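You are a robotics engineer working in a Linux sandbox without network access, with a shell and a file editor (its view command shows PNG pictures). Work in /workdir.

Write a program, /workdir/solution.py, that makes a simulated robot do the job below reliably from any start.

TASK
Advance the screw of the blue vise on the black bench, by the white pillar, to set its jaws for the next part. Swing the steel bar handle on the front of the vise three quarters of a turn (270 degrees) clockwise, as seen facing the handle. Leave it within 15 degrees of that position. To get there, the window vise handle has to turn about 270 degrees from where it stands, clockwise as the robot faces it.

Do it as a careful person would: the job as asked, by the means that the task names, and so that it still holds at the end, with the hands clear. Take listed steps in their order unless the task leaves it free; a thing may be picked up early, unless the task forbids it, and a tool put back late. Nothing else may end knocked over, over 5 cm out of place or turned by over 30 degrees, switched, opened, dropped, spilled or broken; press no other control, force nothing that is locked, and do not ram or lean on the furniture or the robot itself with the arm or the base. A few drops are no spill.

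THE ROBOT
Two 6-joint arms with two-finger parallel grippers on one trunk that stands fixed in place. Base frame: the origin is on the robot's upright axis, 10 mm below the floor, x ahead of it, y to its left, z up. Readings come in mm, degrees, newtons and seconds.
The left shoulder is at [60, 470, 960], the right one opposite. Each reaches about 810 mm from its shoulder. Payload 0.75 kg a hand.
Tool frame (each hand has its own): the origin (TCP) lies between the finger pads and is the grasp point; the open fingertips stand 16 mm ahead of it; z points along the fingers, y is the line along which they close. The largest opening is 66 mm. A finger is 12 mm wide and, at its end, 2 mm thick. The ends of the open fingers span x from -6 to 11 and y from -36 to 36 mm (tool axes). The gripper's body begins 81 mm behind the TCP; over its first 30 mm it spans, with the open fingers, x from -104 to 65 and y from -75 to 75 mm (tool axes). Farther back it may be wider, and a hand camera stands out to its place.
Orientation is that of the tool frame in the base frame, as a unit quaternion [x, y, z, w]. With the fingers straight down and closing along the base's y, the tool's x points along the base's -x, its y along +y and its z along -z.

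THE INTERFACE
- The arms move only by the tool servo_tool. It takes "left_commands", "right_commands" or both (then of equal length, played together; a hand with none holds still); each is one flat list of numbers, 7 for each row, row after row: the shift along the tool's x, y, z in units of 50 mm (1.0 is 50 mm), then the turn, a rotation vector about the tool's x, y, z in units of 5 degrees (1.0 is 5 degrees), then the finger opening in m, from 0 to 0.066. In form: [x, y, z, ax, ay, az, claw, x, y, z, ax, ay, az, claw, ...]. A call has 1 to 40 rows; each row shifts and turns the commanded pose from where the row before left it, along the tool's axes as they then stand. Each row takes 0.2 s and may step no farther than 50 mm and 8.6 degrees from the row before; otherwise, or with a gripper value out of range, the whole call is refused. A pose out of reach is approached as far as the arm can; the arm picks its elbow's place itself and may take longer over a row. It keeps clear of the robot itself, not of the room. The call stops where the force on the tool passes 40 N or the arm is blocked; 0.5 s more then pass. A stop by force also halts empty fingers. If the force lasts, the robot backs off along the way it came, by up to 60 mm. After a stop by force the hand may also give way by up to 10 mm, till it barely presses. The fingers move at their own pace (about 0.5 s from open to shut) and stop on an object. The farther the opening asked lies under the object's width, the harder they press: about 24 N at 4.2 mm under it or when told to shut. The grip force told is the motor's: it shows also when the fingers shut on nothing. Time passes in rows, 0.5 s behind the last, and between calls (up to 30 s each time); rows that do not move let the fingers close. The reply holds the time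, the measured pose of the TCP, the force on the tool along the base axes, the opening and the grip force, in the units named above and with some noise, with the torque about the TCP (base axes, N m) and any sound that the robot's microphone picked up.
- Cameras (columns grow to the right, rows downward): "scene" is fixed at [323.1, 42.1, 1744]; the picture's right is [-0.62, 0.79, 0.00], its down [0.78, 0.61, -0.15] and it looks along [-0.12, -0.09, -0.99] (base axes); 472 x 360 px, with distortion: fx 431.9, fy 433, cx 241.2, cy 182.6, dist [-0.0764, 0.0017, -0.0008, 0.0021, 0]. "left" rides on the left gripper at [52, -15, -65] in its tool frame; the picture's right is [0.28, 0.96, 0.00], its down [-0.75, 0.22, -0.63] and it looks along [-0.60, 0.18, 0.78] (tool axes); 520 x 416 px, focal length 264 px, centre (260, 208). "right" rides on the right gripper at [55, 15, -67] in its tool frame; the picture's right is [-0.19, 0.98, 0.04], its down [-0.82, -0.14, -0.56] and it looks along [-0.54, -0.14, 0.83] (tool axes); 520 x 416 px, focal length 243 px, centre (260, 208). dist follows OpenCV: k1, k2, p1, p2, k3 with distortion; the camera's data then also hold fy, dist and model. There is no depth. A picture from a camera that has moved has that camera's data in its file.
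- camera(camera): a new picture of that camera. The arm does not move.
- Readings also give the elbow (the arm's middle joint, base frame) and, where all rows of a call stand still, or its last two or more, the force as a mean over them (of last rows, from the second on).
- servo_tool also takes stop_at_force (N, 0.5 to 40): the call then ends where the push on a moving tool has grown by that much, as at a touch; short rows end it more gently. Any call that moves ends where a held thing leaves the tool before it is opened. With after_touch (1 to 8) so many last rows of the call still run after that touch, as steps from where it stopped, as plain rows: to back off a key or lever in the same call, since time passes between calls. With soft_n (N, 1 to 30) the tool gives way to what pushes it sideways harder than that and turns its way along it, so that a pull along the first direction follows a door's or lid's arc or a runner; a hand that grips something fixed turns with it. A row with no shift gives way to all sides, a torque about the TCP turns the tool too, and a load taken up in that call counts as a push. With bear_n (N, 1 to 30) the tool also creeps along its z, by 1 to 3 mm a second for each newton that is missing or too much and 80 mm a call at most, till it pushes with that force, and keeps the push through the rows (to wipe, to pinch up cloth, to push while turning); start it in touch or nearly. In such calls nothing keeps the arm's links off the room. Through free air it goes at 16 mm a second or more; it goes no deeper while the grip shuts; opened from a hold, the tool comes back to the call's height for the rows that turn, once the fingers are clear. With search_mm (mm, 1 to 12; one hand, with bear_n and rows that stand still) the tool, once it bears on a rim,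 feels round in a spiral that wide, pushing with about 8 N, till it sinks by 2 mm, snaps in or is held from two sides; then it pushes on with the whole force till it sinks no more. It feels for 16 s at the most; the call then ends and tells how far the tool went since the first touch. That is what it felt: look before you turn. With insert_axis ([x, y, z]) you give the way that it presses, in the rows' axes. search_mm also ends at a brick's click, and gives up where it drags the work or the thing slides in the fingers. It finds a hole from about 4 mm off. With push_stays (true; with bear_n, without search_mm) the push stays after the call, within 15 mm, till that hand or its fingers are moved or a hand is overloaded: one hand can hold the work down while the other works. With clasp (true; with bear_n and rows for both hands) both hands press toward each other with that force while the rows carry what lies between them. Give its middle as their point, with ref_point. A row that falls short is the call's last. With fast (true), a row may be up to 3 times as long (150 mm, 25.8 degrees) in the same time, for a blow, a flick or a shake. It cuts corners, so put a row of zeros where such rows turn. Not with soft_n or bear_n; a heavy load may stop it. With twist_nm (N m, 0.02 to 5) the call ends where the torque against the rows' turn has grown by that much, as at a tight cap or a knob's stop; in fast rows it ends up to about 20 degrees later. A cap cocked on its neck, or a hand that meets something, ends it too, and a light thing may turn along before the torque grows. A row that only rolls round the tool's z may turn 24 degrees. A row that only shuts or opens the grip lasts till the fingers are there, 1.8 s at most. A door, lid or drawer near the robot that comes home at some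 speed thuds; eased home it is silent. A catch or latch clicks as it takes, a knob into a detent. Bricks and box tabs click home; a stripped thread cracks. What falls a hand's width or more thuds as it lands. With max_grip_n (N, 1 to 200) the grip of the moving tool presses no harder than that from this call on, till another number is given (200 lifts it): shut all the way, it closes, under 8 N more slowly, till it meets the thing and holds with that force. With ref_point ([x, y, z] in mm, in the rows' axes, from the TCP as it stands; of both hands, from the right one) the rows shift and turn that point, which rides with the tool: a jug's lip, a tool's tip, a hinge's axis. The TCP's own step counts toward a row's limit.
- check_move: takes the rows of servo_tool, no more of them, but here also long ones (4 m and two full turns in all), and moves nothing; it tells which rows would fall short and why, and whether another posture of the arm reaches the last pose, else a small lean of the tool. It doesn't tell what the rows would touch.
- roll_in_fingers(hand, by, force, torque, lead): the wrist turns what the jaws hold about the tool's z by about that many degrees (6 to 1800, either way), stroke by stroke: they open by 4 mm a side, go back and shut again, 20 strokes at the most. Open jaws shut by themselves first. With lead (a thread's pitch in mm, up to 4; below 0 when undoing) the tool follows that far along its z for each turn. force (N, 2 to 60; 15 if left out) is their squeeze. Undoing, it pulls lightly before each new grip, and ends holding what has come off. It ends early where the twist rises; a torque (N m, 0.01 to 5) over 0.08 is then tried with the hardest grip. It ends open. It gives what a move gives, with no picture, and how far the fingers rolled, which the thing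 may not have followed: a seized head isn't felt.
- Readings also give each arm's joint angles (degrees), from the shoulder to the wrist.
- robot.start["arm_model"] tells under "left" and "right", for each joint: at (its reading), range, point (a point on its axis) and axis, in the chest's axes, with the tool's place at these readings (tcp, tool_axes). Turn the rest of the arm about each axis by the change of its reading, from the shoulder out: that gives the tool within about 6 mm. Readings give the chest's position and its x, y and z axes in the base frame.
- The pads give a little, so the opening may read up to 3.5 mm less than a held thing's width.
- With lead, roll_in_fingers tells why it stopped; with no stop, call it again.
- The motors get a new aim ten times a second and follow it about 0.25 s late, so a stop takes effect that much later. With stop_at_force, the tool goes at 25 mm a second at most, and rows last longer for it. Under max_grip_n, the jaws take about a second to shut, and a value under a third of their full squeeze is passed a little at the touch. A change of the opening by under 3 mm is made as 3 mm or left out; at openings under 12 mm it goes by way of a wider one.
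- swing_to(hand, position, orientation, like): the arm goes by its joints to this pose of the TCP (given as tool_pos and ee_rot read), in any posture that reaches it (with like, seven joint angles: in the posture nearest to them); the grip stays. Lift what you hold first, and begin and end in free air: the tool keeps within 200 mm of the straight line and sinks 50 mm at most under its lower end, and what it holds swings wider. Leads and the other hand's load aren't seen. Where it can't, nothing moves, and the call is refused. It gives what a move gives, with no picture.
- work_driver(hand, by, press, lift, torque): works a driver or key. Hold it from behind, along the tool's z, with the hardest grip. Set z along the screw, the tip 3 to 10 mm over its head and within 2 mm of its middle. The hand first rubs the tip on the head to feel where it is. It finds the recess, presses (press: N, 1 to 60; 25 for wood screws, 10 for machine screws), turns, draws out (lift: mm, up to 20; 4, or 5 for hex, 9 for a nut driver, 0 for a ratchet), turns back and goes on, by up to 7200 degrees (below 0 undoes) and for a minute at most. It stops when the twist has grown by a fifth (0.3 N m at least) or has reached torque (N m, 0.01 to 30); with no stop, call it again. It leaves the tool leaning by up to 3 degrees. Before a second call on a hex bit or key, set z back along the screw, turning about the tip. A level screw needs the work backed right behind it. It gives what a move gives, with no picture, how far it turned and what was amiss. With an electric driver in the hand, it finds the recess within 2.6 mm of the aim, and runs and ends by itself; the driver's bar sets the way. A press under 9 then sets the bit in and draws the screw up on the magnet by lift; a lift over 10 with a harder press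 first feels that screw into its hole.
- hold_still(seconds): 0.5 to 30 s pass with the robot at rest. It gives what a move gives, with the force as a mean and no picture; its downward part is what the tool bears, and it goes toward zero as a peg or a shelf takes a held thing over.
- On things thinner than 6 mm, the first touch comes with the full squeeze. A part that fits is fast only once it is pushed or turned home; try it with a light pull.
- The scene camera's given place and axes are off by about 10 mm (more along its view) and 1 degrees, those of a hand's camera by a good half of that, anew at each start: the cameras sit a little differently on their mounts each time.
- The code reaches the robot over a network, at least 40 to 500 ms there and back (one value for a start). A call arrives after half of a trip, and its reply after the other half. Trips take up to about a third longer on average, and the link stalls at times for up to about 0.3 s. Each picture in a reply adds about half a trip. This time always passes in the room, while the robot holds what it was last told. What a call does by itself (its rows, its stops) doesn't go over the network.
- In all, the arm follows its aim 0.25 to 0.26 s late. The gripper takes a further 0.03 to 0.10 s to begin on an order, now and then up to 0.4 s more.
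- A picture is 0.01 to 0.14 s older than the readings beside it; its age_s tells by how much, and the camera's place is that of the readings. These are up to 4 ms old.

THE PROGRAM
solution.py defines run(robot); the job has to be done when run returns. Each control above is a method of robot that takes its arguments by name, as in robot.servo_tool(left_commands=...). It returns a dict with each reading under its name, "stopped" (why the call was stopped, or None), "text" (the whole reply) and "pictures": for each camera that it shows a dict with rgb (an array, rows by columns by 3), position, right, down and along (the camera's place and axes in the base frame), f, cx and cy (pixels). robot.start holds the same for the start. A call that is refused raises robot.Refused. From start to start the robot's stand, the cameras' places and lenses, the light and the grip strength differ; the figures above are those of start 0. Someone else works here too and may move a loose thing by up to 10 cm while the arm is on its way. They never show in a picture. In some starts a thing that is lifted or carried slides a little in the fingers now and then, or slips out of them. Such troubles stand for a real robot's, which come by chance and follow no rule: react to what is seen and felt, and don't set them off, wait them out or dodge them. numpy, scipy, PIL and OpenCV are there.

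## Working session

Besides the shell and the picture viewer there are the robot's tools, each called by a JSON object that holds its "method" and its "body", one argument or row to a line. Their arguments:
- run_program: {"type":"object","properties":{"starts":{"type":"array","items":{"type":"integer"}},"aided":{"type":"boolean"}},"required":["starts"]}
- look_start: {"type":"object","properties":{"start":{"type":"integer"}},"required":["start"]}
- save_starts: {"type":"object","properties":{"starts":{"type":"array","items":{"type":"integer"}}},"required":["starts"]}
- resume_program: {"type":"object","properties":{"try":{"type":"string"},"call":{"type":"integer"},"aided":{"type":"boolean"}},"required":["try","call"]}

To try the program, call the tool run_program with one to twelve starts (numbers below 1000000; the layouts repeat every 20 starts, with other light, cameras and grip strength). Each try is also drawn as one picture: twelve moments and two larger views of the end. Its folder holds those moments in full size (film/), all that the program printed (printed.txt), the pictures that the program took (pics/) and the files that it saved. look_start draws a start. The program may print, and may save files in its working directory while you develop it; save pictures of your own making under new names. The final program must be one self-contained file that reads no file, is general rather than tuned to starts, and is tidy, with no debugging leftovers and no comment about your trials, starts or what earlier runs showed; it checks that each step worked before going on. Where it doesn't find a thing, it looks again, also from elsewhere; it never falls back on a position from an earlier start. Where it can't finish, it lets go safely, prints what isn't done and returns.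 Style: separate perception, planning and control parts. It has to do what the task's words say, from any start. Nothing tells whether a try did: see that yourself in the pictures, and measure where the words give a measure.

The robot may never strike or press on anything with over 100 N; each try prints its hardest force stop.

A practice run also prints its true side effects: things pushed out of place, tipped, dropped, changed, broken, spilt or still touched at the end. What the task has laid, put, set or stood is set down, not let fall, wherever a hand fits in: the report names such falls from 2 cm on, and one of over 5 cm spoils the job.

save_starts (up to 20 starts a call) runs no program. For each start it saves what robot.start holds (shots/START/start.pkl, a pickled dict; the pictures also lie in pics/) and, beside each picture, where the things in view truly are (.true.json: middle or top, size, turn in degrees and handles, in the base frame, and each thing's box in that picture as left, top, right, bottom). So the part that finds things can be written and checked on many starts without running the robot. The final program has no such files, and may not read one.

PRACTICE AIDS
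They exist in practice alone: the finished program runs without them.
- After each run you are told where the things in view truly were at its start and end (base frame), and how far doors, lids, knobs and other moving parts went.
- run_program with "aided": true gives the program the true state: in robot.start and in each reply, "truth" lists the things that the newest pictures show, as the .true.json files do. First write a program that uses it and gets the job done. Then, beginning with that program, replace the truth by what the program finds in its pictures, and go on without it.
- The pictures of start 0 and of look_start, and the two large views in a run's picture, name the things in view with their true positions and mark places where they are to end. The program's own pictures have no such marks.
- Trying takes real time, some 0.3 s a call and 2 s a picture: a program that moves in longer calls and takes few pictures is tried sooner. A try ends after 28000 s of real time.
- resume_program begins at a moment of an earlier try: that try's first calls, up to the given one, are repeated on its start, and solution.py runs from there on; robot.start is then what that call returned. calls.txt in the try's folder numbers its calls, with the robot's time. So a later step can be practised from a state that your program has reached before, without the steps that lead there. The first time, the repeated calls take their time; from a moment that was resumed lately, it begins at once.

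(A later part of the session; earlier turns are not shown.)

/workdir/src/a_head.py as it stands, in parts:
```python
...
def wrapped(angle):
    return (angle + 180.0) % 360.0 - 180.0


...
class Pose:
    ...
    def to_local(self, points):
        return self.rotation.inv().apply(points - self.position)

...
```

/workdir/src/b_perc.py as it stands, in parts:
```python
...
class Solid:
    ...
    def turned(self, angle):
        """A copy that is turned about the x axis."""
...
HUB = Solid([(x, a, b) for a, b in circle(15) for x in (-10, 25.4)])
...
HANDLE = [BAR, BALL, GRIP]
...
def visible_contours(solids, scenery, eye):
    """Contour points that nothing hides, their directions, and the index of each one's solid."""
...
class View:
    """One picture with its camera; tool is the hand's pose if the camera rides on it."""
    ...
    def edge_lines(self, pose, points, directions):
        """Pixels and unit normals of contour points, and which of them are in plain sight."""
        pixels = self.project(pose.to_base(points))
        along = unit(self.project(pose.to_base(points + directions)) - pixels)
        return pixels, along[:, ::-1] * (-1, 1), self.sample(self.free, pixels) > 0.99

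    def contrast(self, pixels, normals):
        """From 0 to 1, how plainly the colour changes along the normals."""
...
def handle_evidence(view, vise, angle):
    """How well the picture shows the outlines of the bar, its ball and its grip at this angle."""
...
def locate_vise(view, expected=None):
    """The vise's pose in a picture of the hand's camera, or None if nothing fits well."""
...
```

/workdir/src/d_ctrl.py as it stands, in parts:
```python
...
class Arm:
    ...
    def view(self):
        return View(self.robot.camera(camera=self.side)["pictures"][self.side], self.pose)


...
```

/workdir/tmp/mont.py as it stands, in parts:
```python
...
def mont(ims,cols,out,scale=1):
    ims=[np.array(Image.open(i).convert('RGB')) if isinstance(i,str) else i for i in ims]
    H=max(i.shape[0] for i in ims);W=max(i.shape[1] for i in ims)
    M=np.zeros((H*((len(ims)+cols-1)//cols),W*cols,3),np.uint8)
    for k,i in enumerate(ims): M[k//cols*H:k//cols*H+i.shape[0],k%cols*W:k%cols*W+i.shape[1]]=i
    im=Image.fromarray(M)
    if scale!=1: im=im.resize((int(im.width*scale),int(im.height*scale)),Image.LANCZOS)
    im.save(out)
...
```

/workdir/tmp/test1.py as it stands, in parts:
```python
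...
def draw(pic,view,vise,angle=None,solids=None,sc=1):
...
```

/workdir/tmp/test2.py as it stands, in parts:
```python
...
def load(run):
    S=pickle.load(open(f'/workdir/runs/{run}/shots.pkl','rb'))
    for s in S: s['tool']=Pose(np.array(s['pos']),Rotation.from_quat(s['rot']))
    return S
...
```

```bash
cd /workdir && cat mk.sh && cat src/a_head.py src/b_perc.py
```

```text
cd /workdir; cat src/a_head.py src/b_perc.py src/c_plan.py src/d_ctrl.py > solution.py
[ "$1" = dev ] && cat src/z_dev.py >> solution.py; python3 -m py_compile solution.py
"""Turn the handle of the blue bench vise three quarters of a turn clockwise.

The left hand takes the grip on the end of the bar and swings it round in short
strokes. Before and after every stroke its camera measures the bar's angle against
the body of the vise, so the job ends on what is seen, not on what was commanded.

Units are mm and degrees. The vise frame has its origin where the bar crosses the
screw, x along the screw away from the robot and z up. The handle's angle is its
turn about that x (clockwise for the robot), zero with the grip level on the right.
"""
from copy import copy
from dataclasses import dataclass

import cv2
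import numpy as np
from scipy.ndimage import map_coordinates
from scipy.spatial import ConvexHull
from scipy.spatial.transform import Rotation

TURN = 270.0            # what the task asks for
TOLERANCE = 15.0        # what the task allows
GOOD_ENOUGH = 4.0       # what the program works toward
CRANK_RADIUS = 52.0     # from the screw to the middle of the grip
SCREW_LEAD = 5.0        # advance of the jaw in one turn
X, Y, Z = np.eye(3)


class CannotFinish(Exception):
    """The job cannot be carried on; the message says why."""


# ------------------------------------------------------------------ geometry

def turn_by(rotation_vector):
    return Rotation.from_rotvec(rotation_vector, degrees=True)


def unit(vectors):
    return vectors / np.maximum(np.linalg.norm(vectors, axis=-1, keepdims=True), 1e-9)


def wrapped(angle):
    return (angle + 180.0) % 360.0 - 180.0


@dataclass
class Pose:
    position: np.ndarray
    rotation: Rotation

    def to_base(self, points):
        return self.rotation.apply(points) + self.position

    def to_local(self, points):
        return self.rotation.inv().apply(points - self.position)

    def axis(self, direction):
        return self.rotation.apply(direction)

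    def shifted(self, shift):
        return Pose(self.position + shift, self.rotation)

    def swung(self, rotation_vector, centre):
        turn = turn_by(rotation_vector)
        return Pose(centre + turn.apply(self.position - centre), turn * self.rotation)

    def nudged(self, change):
        """This pose shifted by change[:3] and turned in place by change[3:]."""
        return Pose(self.position + change[:3], turn_by(change[3:]) * self.rotation)

    def change_to(self, other):
        turn = other.rotation * self.rotation.inv()
        return np.r_[other.position - self.position, turn.as_rotvec(degrees=True)]

    def levelled(self):
        ahead = self.axis(X)
        return Pose(self.position, turn_by(Z * np.degrees(np.arctan2(ahead[1], ahead[0]))))


# ------------------------------------------------------- perception: shapes

class Solid:
    """A convex body, given by its corners."""

    def __init__(self, corners, blue=False):
        hull = ConvexHull(np.array(corners, float))
        self.blue = blue
        self.faces = hull.equations
        self.planes = np.unique(hull.equations.round(5), axis=0)
        self.sides = np.array([(a, b) for a, around in enumerate(hull.neighbors)
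                               for b in around if a < b])
        self.edges = np.array([hull.points[np.intersect1d(*hull.simplices[pair])]
                               for pair in self.sides])
        normals = self.faces[self.sides, :3]
        self.sharp = (normals[:, 0] * normals[:, 1]).sum(axis=1) < 0.5

    def turned(self, angle):
        """A copy that is turned about the x axis."""
        matrix = np.eye(4)
        matrix[:3, :3] = turn_by(X * angle).as_matrix().T
        twin = copy(self)
        twin.faces, twin.planes = self.faces @ matrix, self.planes @ matrix
        twin.edges = self.edges @ matrix[:3, :3]
        return twin

    def entry(self, eye, rays):
        """The multiple of each ray at which it enters the body; inf where it misses."""
        height = self.planes[:, :3] @ eye + self.planes[:, 3]
        rate = rays @ self.planes[:, :3].T + 1e-12
        crossing = -height / rate
        near = np.where(rate < 0, crossing, 0.0).max(axis=1)
        far = np.where(rate > 0, crossing, np.inf).min(axis=1)
        return np.where(near < far, near, np.inf)

    def contour(self, eye, spacing=3.0):
        """Points and directions of the silhouette and of the sharp edges facing the eye."""
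        facing = (self.faces[:, :3] @ eye + self.faces[:, 3] > 0)[self.sides].sum(axis=1)
        edges = self.edges[(facing == 1) | ((facing == 2) & self.sharp)]
        spans = edges[:, 1] - edges[:, 0]
        counts = np.ceil(np.linalg.norm(spans, axis=1) / spacing).astype(int)
        shares = np.concatenate([(np.arange(n) + 0.5) / n for n in counts])
        spans = np.repeat(spans, counts, axis=0)
        return np.repeat(edges[:, 0], counts, axis=0) + spans * shares[:, None], unit(spans)


def box(xs, ys, zs):
    return [(x, y, z) for x in xs for y in ys for z in zs]


def chamfered_box(xs, ys, zs, chamfer):
    xi, yi, zi = [(low + chamfer, high - chamfer) for low, high in (xs, ys, zs)]
    return box(xs, yi, zi) + box(xi, ys, zi) + box(xi, yi, zs)


def circle(radius, count=16):
    angles = np.arange(count) * 2 * np.pi / count
    return radius * np.c_[np.cos(angles), np.sin(angles)]


CHEEK_PROFILE = [(25.4, -25), (25.4, 34), (55, 86), (78, 86), (78, -25)]
HUB = Solid([(x, a, b) for a, b in circle(15) for x in (-10, 25.4)])
VISE_FRONT = [
    HUB,
    Solid([(x, y, z) for x, z in CHEEK_PROFILE for y in (32.5, 46.3)], blue=True),
    Solid([(x, y, z) for x, z in CHEEK_PROFILE for y in (-46.3, -32.5)], blue=True),
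    Solid(box((25.5, 78), (-32.5, 32.5), (-25, 27)), blue=True),                # screw block
    Solid(chamfered_box((55, 80), (-67, 67), (59, 98), 8), blue=True),          # moving jaw
]
VISE_REAR = [
    Solid(box((66, 150), (-30, 30), (30, 54))),                                 # slide
    Solid(box((80, 85), (-64, 64), (66, 98))),                                  # jaw plates
    Solid(box((138, 143), (-64, 64), (66, 98))),
    Solid(chamfered_box((143, 168), (-67, 67), (59, 98), 8), blue=True),        # fixed jaw
    Solid(box((145, 270), (-44, 44), (-52, 70)), blue=True),                    # body
    Solid(box((232, 272), (-32, 32), (70, 76))),                                # anvil
    Solid([(178 + a, b, z) for a, b in circle(85) for z in (-65, -52)], blue=True),  # foot
]
VISE = VISE_FRONT + VISE_REAR
BAR = Solid([(a, y, b) for a, b in circle(5.5) for y in (-CRANK_RADIUS, CRANK_RADIUS)])
BALL = Solid([(a, 56 + y, b) for y, r in circle(8.5, 12)[:7] for a, b in circle(r, 12)])
GRIP = Solid([(x, a - CRANK_RADIUS, b) for a, b in circle(8) for x in (-60, -3)])
HANDLE = [BAR, BALL, GRIP]

# The open fingers in the tool frame, with a margin for the camera's mounting error.
FINGERS = [Solid(box((-6, 10), (side * 32, side * 40), (18,))
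                 + box((-22, 30), (side * 32, side * 75), (-70,))) for side in (-1, 1)]


def visible_contours(solids, scenery, eye):
    """Contour points that nothing hides, their directions, and the index of each one's solid."""
    parts = []
    for index, solid in enumerate(solids):
        points, directions = solid.contour(eye)
        entries = [other.entry(eye, points - eye) for other in scenery if other is not solid]
        clear = np.min(entries, axis=0) > 0.995
        parts.append((points[clear], directions[clear], np.full(clear.sum(), index)))
    return [np.concatenate(part) for part in zip(*parts)]


# ----------------------------------------------------- perception: pictures

class View:
    """One picture with its camera; tool is the hand's pose if the camera rides on it."""

    def __init__(self, picture, tool=None):
        self.eye = np.array(picture["position"], float)
        self.axes = np.array([picture["right"], picture["down"], picture["along"]], float)
        self.focal = np.array([picture["f"], picture.get("fy", picture["f"])])
        self.centre = np.array([picture["cx"], picture["cy"]])
        self.radial = picture.get("dist", (0.0, 0.0))[:2]
        rgb = cv2.GaussianBlur(np.asarray(picture["rgb"], np.float32), (0, 0), 0.8)
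        rgb /= np.median((rgb + 1) / (rgb + 1).mean(axis=2, keepdims=True), axis=(0, 1))
        self.tone = np.sqrt(rgb / max(np.median(rgb), 1.0))
        self.free = self._beside_fingers(tool, rgb.shape[:2])
        chroma = (rgb[..., 2] - rgb[..., :2].mean(axis=2)) / (rgb[..., 2] + 10)
        self.blue = np.clip((chroma - 0.27) / 0.08, -1, 1) * self.free

    def _beside_fingers(self, tool, shape):
        if tool is None:
            return np.ones(shape, np.float32)
        rows, columns = np.mgrid[2:shape[0]:4, 2:shape[1]:4]
        rays = tool.rotation.inv().apply(self.rays(np.c_[columns.ravel(), rows.ravel()]))
        entries = np.min([f.entry(tool.to_local(self.eye), rays) for f in FINGERS], axis=0)
        free = np.isinf(entries).reshape(rows.shape).astype(np.float32)
        return cv2.resize(free, shape[::-1], interpolation=cv2.INTER_NEAREST)

    def _stretch(self, flat):
        square = (flat ** 2).sum(axis=-1, keepdims=True).clip(max=1.5)
        return 1 + self.radial[0] * square + self.radial[1] * square ** 2

    def project(self, points):
        seen = (points - self.eye) @ self.axes.T
        flat = seen[..., :2] / np.maximum(seen[..., 2:], 1.0)
        return flat * self._stretch(flat) * self.focal + self.centre

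    def rays(self, pixels):
        flat = (pixels - self.centre) / self.focal
        return unit(np.c_[flat / self._stretch(flat), np.ones(len(flat))] @ self.axes)

    @staticmethod
    def sample(image, pixels, outside="constant"):
        return map_coordinates(image, [pixels[..., 1], pixels[..., 0]], order=1, mode=outside)

    def edge_lines(self, pose, points, directions):
        """Pixels and unit normals of contour points, and which of them are in plain sight."""
        pixels = self.project(pose.to_base(points))
        along = unit(self.project(pose.to_base(points + directions)) - pixels)
        return pixels, along[:, ::-1] * (-1, 1), self.sample(self.free, pixels) > 0.99

    def contrast(self, pixels, normals):
        """From 0 to 1, how plainly the colour changes along the normals."""
        steps = [self.sample(channel, pixels + normals, "nearest")
                 - self.sample(channel, pixels - normals, "nearest")
                 for channel in self.tone.transpose(2, 0, 1)]
        size = np.linalg.norm(steps, axis=0)
        return size / (size + 0.15)


# ------------------------------------------------------ perception: fitting

LEAST_MATCH = 0.55


@dataclass
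class Sighting:
    vise: Pose
    angle: float | None
    match: float            # share of the model's edges that the picture bears out


def blue_surface(view, vise):
    """Evenly spread points on the blue paint in sight, and the area each stands for."""
    eye = vise.to_local(view.eye)
    middle = np.array([90.0, 0.0, 20.0])
    sideways = unit(np.cross(middle - eye, X + Z))
    upward = unit(np.cross(middle - eye, sideways))
    step = 6.0
    grid = np.mgrid[-200:200:step, -200:200:step].reshape(2, -1).T
    rays = middle - eye + grid @ np.array([sideways, upward])
    entries = np.array([solid.entry(eye, rays) for solid in VISE])
    reach = entries.min(axis=0)
    blue = np.isfinite(reach) & np.array([s.blue for s in VISE])[entries.argmin(axis=0)]
    return eye + rays[blue] * reach[blue, None], (step * reach[blue]) ** 2


def guess_from_blue_patch(view):
    """A rough pose from the place and size of the largest blue patch, or None."""
    blue = (view.blue > 0).astype(np.uint8)
    blue = cv2.morphologyEx(blue, cv2.MORPH_OPEN, np.ones((3, 3), np.uint8))
    labels = cv2.connectedComponents(cv2.dilate(blue, np.ones((15, 15), np.uint8)))[1] * blue
    sizes = np.bincount(labels.ravel(), minlength=2)[1:]
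    if sizes.max() < 400:
        return None
    patch = np.argwhere(labels == sizes.argmax() + 1)[:, ::-1]
    ray = view.rays(patch.mean(axis=0, keepdims=True))[0]
    vise = Pose(view.eye + 500 * ray, Rotation.identity())
    for _ in range(3):
        points, areas = blue_surface(view, vise)
        distance = view.focal[0] * np.sqrt(areas.sum() / len(patch))
        vise = Pose(view.eye + distance * ray - points.mean(axis=0), vise.rotation)
    return vise


def fit_to_paint(view, vise, lean):
    """Search widely round a pose for the one whose paint covers the picture's blue best.

    lean is about how many degrees the camera's axes may be off.
    """
    random = np.random.default_rng(0)
    for reach in (1.0, 0.6, 0.3):
        points, areas = blue_surface(view, vise)
        offsets = vise.rotation.apply(points)
        sight = vise.position - view.eye
        spread = np.diag(np.r_[[40.0] * 3, lean, lean, 10.0] ** 2)
        spread[:3, :3] += np.outer(sight, sight) * 0.15 ** 2
        mean, spread = np.zeros(6), spread * reach ** 2
        leaning = vise.levelled().change_to(vise)[3:5]
        for _ in range(8):
            changes = random.multivariate_normal(mean, spread, 400)
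            placed = (offsets @ turn_by(changes[:, 3:]).as_matrix().transpose(0, 2, 1)
                      + (vise.position + changes[:, :3])[:, None])
            depths = np.linalg.norm(placed - view.eye, axis=2)
            cover = (view.sample(view.blue, view.project(placed)) * areas / depths ** 2).sum(axis=1)
            doubt = (((leaning + changes[:, 3:5]) / lean) ** 2).sum(axis=1)
            best = changes[np.argsort(cover - 0.005 * abs(cover) * doubt)[-40:]]
            mean, spread = best.mean(axis=0), 0.8 * np.cov(best.T) + 0.2 * spread
        vise = vise.nudged(mean)
    return vise


def paint_agreement(view, vise):
    """The share of the model's paint in sight that is blue in the picture."""
    pixels = view.project(vise.to_base(blue_surface(view, vise)[0]))
    in_sight = view.sample(view.free, pixels) > 0.99
    return (view.sample(view.blue, pixels) > 0).sum() / max(in_sight.sum(), len(pixels) / 5, 1)


def slide_to_edges(view, vise, angle):
    """Shift a nearly right pose across the screw to where its edges show best."""
    handle = [solid.turned(angle) for solid in HANDLE]
    points, directions, _ = visible_contours(VISE_FRONT + handle, VISE + handle,
                                             vise.to_local(view.eye))
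    normals = view.edge_lines(vise, points, directions)[1]
    steps = np.arange(-18.0, 18.1, 1.5)
    shifts = vise.rotation.apply(box((-5.0, 0.0, 5.0), steps, steps))
    pixels = view.project(vise.to_base(points) + shifts[:, None])
    scores = ((view.contrast(pixels, normals) - 0.2) * view.sample(view.free, pixels)).sum(axis=1)
    return vise.shifted(shifts[scores.argmax()])


def nearest_edges(view, pixels, normals, window):
    """The likeliest edge within window pixels along each normal, and its merit from 0 to 1."""
    offsets = np.arange(-window, window + 0.1, 0.5)
    contrast = view.contrast(pixels + offsets[:, None, None] * normals, normals)
    peaks = (contrast[1:-1] >= contrast[:-2]) & (contrast[1:-1] > contrast[2:])
    merit = contrast[1:-1] * peaks * np.exp(-0.5 * (offsets[1:-1, None] / window) ** 2)
    return pixels + offsets[1:-1][merit.argmax(axis=0), None] * normals, merit.max(axis=0)


def fit_to_edges(view, vise, angle=None, windows=(8, 6, 5, 4, 3, 3), firmness=0.01):
    """Refine the vise's pose, and the handle's angle if one is given, on their edges.

    firmness holds the given turn and angle against the picture's pull.
    """
    penalty = np.diag([0.01] * 3 + [firmness] * 4)
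    handle = [] if angle is None else [solid.turned(angle) for solid in HANDLE]
    points, directions, owners = visible_contours(VISE_FRONT + handle, VISE + handle,
                                                  vise.to_local(view.eye))
    on_handle = (owners >= len(VISE_FRONT))[:, None]

    def pixels_at(change):
        moved = np.where(on_handle, turn_by(X * change[6]).apply(points), points)
        return view.project(vise.nudged(change[:6]).to_base(moved))

    _, normals, in_sight = view.edge_lines(vise, points, directions)
    if in_sight.sum() < 100:
        return Sighting(vise, angle, 0.0)
    change = np.zeros(7)
    for window in windows:
        pixels = pixels_at(change)
        found, merit = nearest_edges(view, pixels, normals, window)
        slopes = np.array([((pixels_at(change + 0.1 * step) - pixels) * normals).sum(axis=1) / 0.1
                           for step in np.eye(7)])
        for scale in window * np.array([0.6, 0.4, 0.25, 0.2, 0.2]):
            misses = ((pixels_at(change) - found) * normals).sum(axis=1)
            weighted = slopes * in_sight * merit ** 2 / (1 + (merit * misses / scale) ** 2)
            change -= np.linalg.solve(weighted @ slopes.T + penalty,
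                                      weighted @ misses + penalty @ change)
    match = np.mean(((abs(misses) < 1.5) & (merit > 0.2))[in_sight])
    return Sighting(vise.nudged(change[:6]), None if angle is None else angle + change[6], match)


def handle_evidence(view, vise, angle):
    """How well the picture shows the outlines of the bar, its ball and its grip at this angle."""
    handle = [solid.turned(angle) for solid in HANDLE]
    points, directions, owners = visible_contours(handle, handle + [HUB], vise.to_local(view.eye))
    pixels, normals, in_sight = view.edge_lines(vise, points, directions)
    across = view.contrast(pixels, normals) - view.contrast(pixels, normals[:, ::-1] * (-1, 1))
    return (across * in_sight / np.bincount(owners).clip(min=15)[owners]).sum()


def rough_handle_angle(view, vise, near):
    """The handle's angle, within a quarter turn of near if that is given; None if unclear."""
    angles = np.arange(-180.0, 180.0, 2) if near is None else near + np.arange(-88.0, 90.0, 2)
    scores = np.array([handle_evidence(view, vise, angle) for angle in angles])
    best = angles[scores.argmax()]
    rival = scores[abs(wrapped(angles - best)) > 15].max()
    return best if scores.max() > max(0.25, rival + 0.1) else None


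def spot_vise(view):
    """The vise's rough pose in a picture from afar, or None."""
    guess = guess_from_blue_patch(view)
    if guess is None:
        return None
    vise = fit_to_paint(view, guess, lean=1.0)
    return vise.levelled() if paint_agreement(view, vise) > 0.7 else None


def locate_vise(view, expected=None):
    """The vise's pose in a picture of the hand's camera, or None if nothing fits well."""
    guesses = [guess for guess in (expected, guess_from_blue_patch(view)) if guess is not None]
    guesses += [fit_to_paint(view, guess, lean=4.0) for guess in guesses]
    fits = [fit_to_edges(view, fit_to_edges(view, guess).vise) for guess in guesses]
    fits = [fit for fit in fits if fit.match > LEAST_MATCH and fit.vise.axis(Z)[2] > 0.96
            and paint_agreement(view, fit.vise) > 0.6]
    return max(fits, key=lambda fit: fit.match).vise if fits else None


def sight_handle(view, expected, near):
    """The vise's pose and its handle's angle, or None if either is unclear."""
    vise = locate_vise(view, expected)
    angle = None if vise is None else rough_handle_angle(view, vise, near)
    if angle is None:
        return None
    sighting = fit_to_edges(view, vise, angle, windows=(5, 4, 3, 3), firmness=0.3)
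    return sighting if sighting.match > LEAST_MATCH else None


def sight_again(view, earlier):
    """Renew a sighting after the hand has shifted without turning; None if it does not fit."""
    vise = slide_to_edges(view, earlier.vise, earlier.angle)
    sighting = fit_to_edges(view, vise, earlier.angle, windows=(6, 5, 4, 3, 3), firmness=8.0)
    return sighting if sighting.match > LEAST_MATCH else None
```

```bash
cd /workdir && cat src/c_plan.py src/d_ctrl.py src/z_dev.py; cat tmp/test2.py; cat tmp/test1.py; cat tmp/mont.py
```

```text
# ------------------------------------------------------------------ planning

WORK_TILT = 52.0            # of the fingers from straight down toward the vise
ROLL_RANGE = (-12.0, 44.0)  # about the screw; keeps the left wrist bent and off its stops
HOLD_AT = -40.0             # where the fingers cross the grip, along the screw
HELD_POINT = np.array([1.0, 0.0, -3.0])     # where the grip then lies in the tool frame
STAND_OFF = 75.0            # drawn back this far, the fingers are clear of the grip's sweep


def hand_attitude(tilt, roll=0.0):
    return turn_by(X * roll) * turn_by(Y * (180.0 - tilt))


def rest_pose(side):
    """Near the hand's own shoulder, out of the scene camera's and the other arm's way."""
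    return Pose(np.array([250.0, 320.0 if side == "left" else -320.0, 1120.0]), hand_attitude(0))


def survey_poses(spotted):
    """Views from close by the trunk: first toward the spotted vise, then along the bench."""
    targets = [np.array([430.0, y, 960.0]) for y in (180.0, 60.0, -60.0, 300.0)]
    for target in ([spotted.position] if spotted else []) + targets:
        position = np.array([250.0, np.clip(target[1], -60.0, 300.0), 1100.0])
        ahead, _, up = target - position
        yield Pose(position, hand_attitude(np.clip(np.degrees(np.arctan2(ahead, -up)) - 5, 20, 45)))


def viewing_poses(vise, roll):
    """Views of the handle, with the hand turned as it is at that roll of a stroke."""
    rotation = vise.rotation * hand_attitude(WORK_TILT, roll)
    for hub_in_tool in ((-20.0, 12.0, 135.0), (-5.0, 35.0, 160.0), (-45.0, 0.0, 165.0)):
        yield Pose(vise.position - rotation.apply(hub_in_tool), rotation)


def next_stroke(remaining):
    """Split what remains into equal strokes that the wrist can follow."""
    return remaining / np.ceil(abs(remaining) / (ROLL_RANGE[1] - ROLL_RANGE[0]))


def grasp_pose(vise, angle, stroke):
    rotation = vise.rotation * hand_attitude(WORK_TILT, ROLL_RANGE[0] - min(stroke, 0.0))
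    grip = vise.to_base(turn_by(X * angle).apply([HOLD_AT, -CRANK_RADIUS, 0.0]))
    return Pose(grip - rotation.apply(HELD_POINT), rotation)


def drawn_back(pose, distance=STAND_OFF):
    return pose.shifted(-distance * pose.axis(Z))


def line(start, goal, step):
    change = start.change_to(goal)
    count = int(np.ceil(max(np.linalg.norm(change[:3]) / step, np.linalg.norm(change[3:]) / 6, 1)))
    return [start.nudged(change * share) for share in np.linspace(0, 1, count + 1)[1:]]


def arc(start, vise, drift, stroke):
    """The poses of a hand that rides on the handle while it turns by stroke.

    drift is how the vise seems to move, by the arm's readings, for each degree of roll.
    """
    screw = vise.axis(X)
    poses = []
    for angle in np.linspace(0, stroke, int(np.ceil(abs(stroke) / 4)) + 1)[1:]:
        pose = start.swung(screw * angle, vise.position).swung(drift[3:] * angle, vise.position)
        poses.append(pose.shifted((drift[:3] + screw * SCREW_LEAD / 360) * angle))
    return poses


def held_angle(hand, vise):
    """The handle's angle as told by the place of the hand that holds its grip."""
    _, y, z = vise.to_local(hand.to_base(HELD_POINT))
    return np.degrees(np.arctan2(-z, -y))


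# ------------------------------------------------------------------- control

WIDE_OPEN = 66.0
ROUND_GRIP = 58.0           # opening that passes the grip and stays off the hub
HELD_WIDTHS = (9.0, 21.0)   # openings at which the grip is between the pads


class Arm:
    """One arm, moved by poses in the base frame."""

    def __init__(self, robot, side):
        self.robot, self.side, self.reply = robot, side, robot.start
        self.aim = self.pose
        self.opening = WIDE_OPEN

    @property
    def pose(self):
        return Pose(np.array(self.reply[f"{self.side}_tool_pos"], float),
                    Rotation.from_quat(self.reply[f"{self.side}_ee_rot"]))

    @property
    def holds_grip(self):
        return HELD_WIDTHS[0] < self.reply[f"{self.side}_width"] < HELD_WIDTHS[1]

    def follow(self, poses, **limits):
        """Lead the aim through these poses; False if the arm was stopped or fell short."""
        for first in range(0, len(poses), 40):
            rows = []
            for pose in poses[first:first + 40]:
                turn = (self.aim.rotation.inv() * pose.rotation).as_rotvec(degrees=True)
                rows += [*self.aim.to_local(pose.position) / 50, *turn / 5, self.opening / 1000]
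                self.aim = pose
            commands = {f"{self.side}_commands": [float(value) for value in rows]}
            self.reply = self.robot.servo_tool(**commands, **limits)
            if self.reply["stopped"] or "out of reach" in self.reply["text"]:
                self.aim = self.pose
                return False
        return True

    def move_to(self, goal, within=12.0, step=25.0, **limits):
        """Go straight to a pose, then make up for what the soft joints leave short."""
        for _ in range(3):
            self.aim = self.pose
            if not self.follow(line(self.aim, goal, step), **limits):
                return False
            miss = np.linalg.norm(goal.position - self.pose.position)
            if miss < within:
                break
        return miss < within + 5

    def set_opening(self, opening):
        self.opening = opening
        self.follow([self.aim] * 2)

    def view(self):
        return View(self.robot.camera(camera=self.side)["pictures"][self.side], self.pose)


def find_vise(robot, arm):
    """Spot the vise from above, then make sure of it with the hand's camera."""
    spotted = spot_vise(View(robot.camera(camera="scene")["pictures"]["scene"]))
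    for pose in survey_poses(spotted):
        arm.move_to(pose)
        vise = locate_vise(arm.view(), spotted)
        if vise is not None:
            return vise
    raise CannotFinish("the vise was not found")


def read_handle(arm, expected, near=None, roll=ROLL_RANGE[0]):
    """Look at the vise from close by; its pose and the handle's angle."""
    arm.opening = WIDE_OPEN
    for pose in viewing_poses(expected, roll):
        arm.move_to(pose)
        view = arm.view()
        vise = locate_vise(view, expected)
        angle = None if vise is None else handle_angle(view, vise, near)
        if angle is not None:
            return vise, angle
    raise CannotFinish("the handle cannot be made out")


def take_grip(arm, grasp):
    """Shut the fingers on the grip; False if they did not get it."""
    if not arm.move_to(drawn_back(grasp), within=6.0):
        return False
    arm.view()
    arm.move_to(drawn_back(grasp,35), within=6.0,step=10.0)
    arm.view()
    if not arm.move_to(grasp, within=3.0, step=10.0):
        return False
    arm.view()
    arm.aim = arm.pose
    arm.set_opening(0.0)
    return arm.holds_grip


def swing_grip(arm, vise, drift, grasp, stroke):
    """Carry the held grip round the screw by stroke."""
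    goal = held_angle(arm.pose, vise) + stroke
    moving = arm.follow(arc(arm.pose, vise, drift, stroke))
    arm.view()
    _p('   STROKE',round(stroke,1),'read',round(stroke-wrapped(goal-held_angle(arm.pose,vise.nudged(drift*stroke))),1),'true',round(_shots[-1]['truth']['now']-_shots[-2]['truth']['now'],1),'by closing',round(_shots[-2]['truth']['now']-_shots[-3]['truth']['now'],1),'now',_shots[-1]['truth']['now'])


def let_go(arm):
    """Take the strain off the arm, open the fingers and draw them out of the grip's sweep."""
    strain = arm.aim.position - arm.pose.position
    if np.linalg.norm(strain) > 10:
        arm.follow(line(arm.aim, arm.aim.shifted(6 * unit(strain) - strain), 5.0))
    arm.set_opening(ROUND_GRIP)
    return arm.move_to(drawn_back(arm.pose), step=15.0)


def turn_handle(arm, vise):
    """Stroke and look in turn till the handle stands at its goal; how far it has turned."""
    rolled, first = read_handle(arm, vise, roll=ROLL_RANGE[1])
    vise, again = read_handle(arm, vise)
    first = (first + again) / 2
    drift = vise.change_to(rolled) / (ROLL_RANGE[1] - ROLL_RANGE[0])
    angle, idle = first, 0
    for _ in range(14):
        remaining = first + TURN - angle
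        if abs(remaining) < GOOD_ENOUGH or idle == 3:
            break
        stroke = next_stroke(remaining)
        grasp = grasp_pose(vise, angle, stroke)
        if take_grip(arm, grasp):
            swing_grip(arm, vise, drift, grasp, stroke)
        if not let_go(arm):
            raise CannotFinish("the hand does not come free of the handle")
        before = angle
        vise, angle = read_handle(arm, vise, near=before + stroke / 2)
        idle = idle + 1 if (angle - before) / stroke < 0.15 else 0
        print(f"The handle has turned {angle - first:.0f} of {TURN:.0f} degrees.")
    return angle - first


def run(robot):
    left, right = Arm(robot, "left"), Arm(robot, "right")
    try:
        for arm in (right, left):
            if not arm.move_to(rest_pose(arm.side), within=20.0):
                raise CannotFinish(f"the {arm.side} arm cannot get out of the way")
        turned = turn_handle(left, find_vise(robot, left))
        left.move_to(left.pose.shifted(60 * Z - 20 * X))
        if abs(turned - TURN) > TOLERANCE:
            raise CannotFinish(f"the handle got no nearer than {turned:.0f} degrees")
        print(f"Done: the handle stands {turned:.0f} degrees clockwise of where it was.")
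    except (CannotFinish, robot.Refused) as trouble:
        if left.opening < ROUND_GRIP:
            let_go(left)
        print(f"Not done, the handle is not set to {TURN:.0f} degrees: {trouble}.")


# ---- development logger
import pickle
np.set_printoptions(precision=1,suppress=True,linewidth=200)
_run=run;_shots=[];_log=open('log.txt','w')
def _p(*a): print(*a,file=_log,flush=True)
class _Spy:
    def __init__(s,r): s.r=r;s.start=r.start;s.Refused=r.Refused;s.last=r.start
    def servo_tool(s,**k):
        s.last=s.r.servo_tool(**k);return s.last
    def camera(s,camera):
        r=s.r.camera(camera=camera);t=[t for t in r.get('truth',[]) if 'handle' in t['name']]
        _shots.append(dict(cam=camera,pic=r['pictures'][camera],truth=t[0] if t else None,pos=s.last['left_tool_pos'],rot=s.last['left_ee_rot'],w=s.last['left_width']))
        return r
_follow=Arm.follow
def _f(s,poses,**k):
    ok=_follow(s,poses,**k);r=s.reply;d=s.side
    import inspect
    who=[f.function for f in inspect.stack()[1:3]]
    _p(f"{r['clock']:6.1f}",'/'.join(who),len(poses),'lag',poses[-1].change_to(s.pose),'F',np.array(r[d+'_wrist_force']),'w',r[d+'_width'],r[d+'_gripper_force'],'q',np.array(r[d+'_joint angles']).round().astype(int),'' if ok else ('FAIL',r['stopped'],[l for l in r['text'].split('\n') if 'reach' in l]))
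    if not ok: print('FAIL',who,r['stopped'],[l for l in r['text'].split('\n') if 'reach' in l])
    if HELD_PICS and who[0]=='set_opening' and s.opening==0: s.robot.camera(camera='left')
    return ok
Arm.follow=_f
_ha=handle_angle
def handle_angle(view,vise,near=None):
    a=_ha(view,vise,near);t=_shots[-1]['truth']
    if t:
        T=Pose(np.array(t['pivot']),turn_by(Z*np.degrees(np.arcsin(t['axis'][1]))))
        _p('   LOOK',a and round(a,1),'true',t['now'],T.change_to(vise))
    else: _p('   LOOK',a,vise.position)
    return a
HELD_PICS=True
def run(robot):
    try: _run(_Spy(robot))
    finally: pickle.dump(_shots,open('shots.pkl','wb'))
exec(open('/workdir/tmp/test1.py').read().split("if __name__")[0]+open('/workdir/src/c_plan.py').read())
def load(run):
    S=pickle.load(open(f'/workdir/runs/{run}/shots.pkl','rb'))
    for s in S: s['tool']=Pose(np.array(s['pos']),Rotation.from_quat(s['rot']))
    return S
if __name__=='__main__':
  ims=[]
  for st in (4,7,15,9,16,18):
    S=load(f'007_start{st}');print('==',st)
    vise=None
    for k in range(3,min(len(S)-5,45),6):
        t0=time.time()
        v=View(S[k]['pic'],S[k]['tool']);si=sight_handle(v,vise,None);a=S[k]['truth']['now']
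        if si is None: print(a,'NONE');continue
        vise=si.vise
        G=lambda si: si.vise.to_base(turn_by(X*si.angle).apply([HOLD_AT,-CRANK_RADIUS,0]));out=[]
        for j in (1,2,3):
            s=S[k+j];v=View(s['pic'],s['tool']);e=sight_again(v,si)
            if e is None: out.append('none');continue
            out.append(f"{vise.rotation.inv().apply(G(e)-G(si))} {e.match:.2f}")
            if st in (4,9) and k in (3,15,21,33) and j in (1,): ims.append(draw(s['pic'],v,e.vise,e.angle))
        print(round(a),f"{wrapped(si.angle-a):.1f} {si.match:.2f}",truepose(S[k]['truth']).change_to(vise)[3:],*out,round(time.time()-t0))
  mont(ims,4,'/workdir/tmp/a.png',.8)
import sys,pickle,json,time,numpy as np,cv2
sys.path.insert(0,'/workdir/tmp')
from mont import mont
exec(open('/workdir/src/a_head.py').read()+open('/workdir/src/b_perc.py').read())
np.set_printoptions(precision=1,suppress=True,linewidth=200)
def truepose(t): return Pose(np.array(t['pivot']),turn_by(Z*np.degrees(np.arcsin(t['axis'][1]))))
def draw(pic,view,vise,angle=None,solids=None,sc=1):
    im=(255*(pic['rgb']/255.)**.6).astype(np.uint8).copy()
    im[view.free<.5]=im[view.free<.5]*np.array([1,.7,.7])
    im=cv2.resize(im,None,fx=sc,fy=sc,interpolation=cv2.INTER_CUBIC)
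    def dots(p,c):
        for u,v in np.round((view.project(p)+.5)*sc-.5).astype(int):
            if 0<=u<im.shape[1] and 0<=v<im.shape[0]: im[v:v+2,u:u+2]=c
    h=[] if angle is None else [s.turned(angle) for s in HANDLE]
    dots(vise.to_base(visible_contours((solids or VISE_FRONT)+h,VISE+h,vise.to_local(view.eye))[0]),(255,255,0))
    return im
if __name__=='__main__':
  cam=sys.argv[1];ims=[]
  for s in range(20):
    d=pickle.load(open(f'/workdir/shots/{s}/start.pkl','rb'));pic=d['pictures'][cam]
    t=[t for t in json.load(open(f'/workdir/shots/{s}/pics/000_scene.true.json'))['things'] if 'handle' in t['name']][0]
    t0=time.time()
    v=View(pic,None if cam=='scene' else Pose(np.array(d[cam+'_tool_pos']),Rotation.from_quat(d[cam+'_ee_rot'])))
    g=guess_from_blue_patch(v)
    if g is None: print(s,'none');continue
    f=fit_to_paint(v,g,1 if cam=='scene' else 4);T=truepose(t)
    if cam=='scene':
        print(s,T.change_to(g)[:3],T.change_to(f),round(paint_agreement(v,f),2),round(time.time()-t0,1));ims.append(draw(pic,v,f,None,VISE));continue
    e,m=fit_to_edges(v,f)
    A=np.arange(-180,180,2);ev=np.array([handle_evidence(v,e,a) for a in A]);k=ev.sum(1).argmax()
    print(s,T.change_to(f),T.change_to(e),round(paint_agreement(v,e),2),round(m,2),A[k],ev[k]*100,ev[k-90]*100,round(time.time()-t0,1))
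    ims.append(draw(pic,v,e,A[k]))
  mont(ims[:12],4,'/workdir/tmp/a.png',.9)
import sys,numpy as np
from PIL import Image
def mont(ims,cols,out,scale=1):
    ims=[np.array(Image.open(i).convert('RGB')) if isinstance(i,str) else i for i in ims]
    H=max(i.shape[0] for i in ims);W=max(i.shape[1] for i in ims)
    M=np.zeros((H*((len(ims)+cols-1)//cols),W*cols,3),np.uint8)
    for k,i in enumerate(ims): M[k//cols*H:k//cols*H+i.shape[0],k%cols*W:k%cols*W+i.shape[1]]=i
    im=Image.fromarray(M)
    if scale!=1: im=im.resize((int(im.width*scale),int(im.height*scale)),Image.LANCZOS)
    im.save(out)
if __name__=='__main__': mont(sys.argv[2:],int(sys.argv[1]),'/workdir/tmp/a.png')
```

```bash
cd /workdir && cat > tmp/test3.py <<'EOF'
exec(open('/workdir/tmp/test2.py').read().split("if __name__=='__main__':\n  ims")[0])
def parts(view, vise, angle):
    handle = [solid.turned(angle) for solid in HANDLE]
    points, directions, owners = visible_contours(handle, handle + [HUB], vise.to_local(view.eye))
    pixels, normals, in_sight = view.edge_lines(vise, points, directions)
    across = view.contrast(pixels, normals) - view.contrast(pixels, normals[:, ::-1] * (-1, 1))
    return np.bincount(owners,across * in_sight / np.bincount(owners).clip(min=15)[owners],3)*100
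ims=[]
for st in (15,16):
    S=load(f'007_start{st}');print('==',st);vise=None
    for k in range(3,min(len(S)-5,45),6):
        v=View(S[k]['pic'],S[k]['tool']);a=S[k]['truth']['now']
        w=locate_vise(v,vise)
        if w is None: print(a,'novise');ims.append(S[k]['pic']['rgb']);continue
        vise=w
        A=np.arange(-180,180,2.);sc=np.array([handle_evidence(v,w,x) for x in A]);b=A[sc.argmax()]
        m=abs(wrapped(A-b))>15;r=A[m][sc[m].argmax()]
        print(round(a),b,sc.max().round(2),parts(v,w,b),r,sc[m].max().round(2),parts(v,w,r))
        ims.append(draw(S[k]['pic'],v,w,b))
mont(ims,4,'/workdir/tmp/a.png',.9)
EOF
python3 tmp/test3.py
```

```text
== 15
0 4.0 0.65 [29.2 30.4  5. ] -174.0 0.35 [22.6 13.  -0.2]
53 54.0 0.57 [27.3 31.9 -2.3] -130.0 0.37 [33.5  2.3  0.9]
98 96.0 0.53 [28.7 12.5 11.6] -80.0 0.45 [29.1 11.1  5.2]
131 130.0 0.68 [44.2 13.6  9.8] -50.0 0.4 [41.   0.1 -1.5]
170 168.0 0.64 [29.  31.2  4. ] -8.0 0.34 [29.2  6.3 -1.1]
226 -134.0 0.73 [46.7 26.7 -0.7] 46.0 0.59 [45.3 13.8  0.3]
275 -84.0 0.72 [39.2 29.6  2.8] 96.0 0.4 [31.7  4.1  4.4]
== 16
0 0.0 0.67 [30.7 24.9 11. ] -178.0 0.38 [20.3  3.2 14.5]
50.3 novise
106 78.0 0.35 [ 6.9 16.1 11.9] 178.0 0.24 [ 3.  -1.2 22. ]
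162 -148.0 0.15 [-1.4 17.5 -1. ] -48.0 0.12 [-1.  11.3  2.1]
216 166.0 0.3 [-1.5  4.1 27.7] 138.0 0.25 [-1.8  0.6 26.7]
242 56.0 0.29 [-6.4 10.6 24.6] 106.0 0.2 [3.4 8.1 8.2]
```

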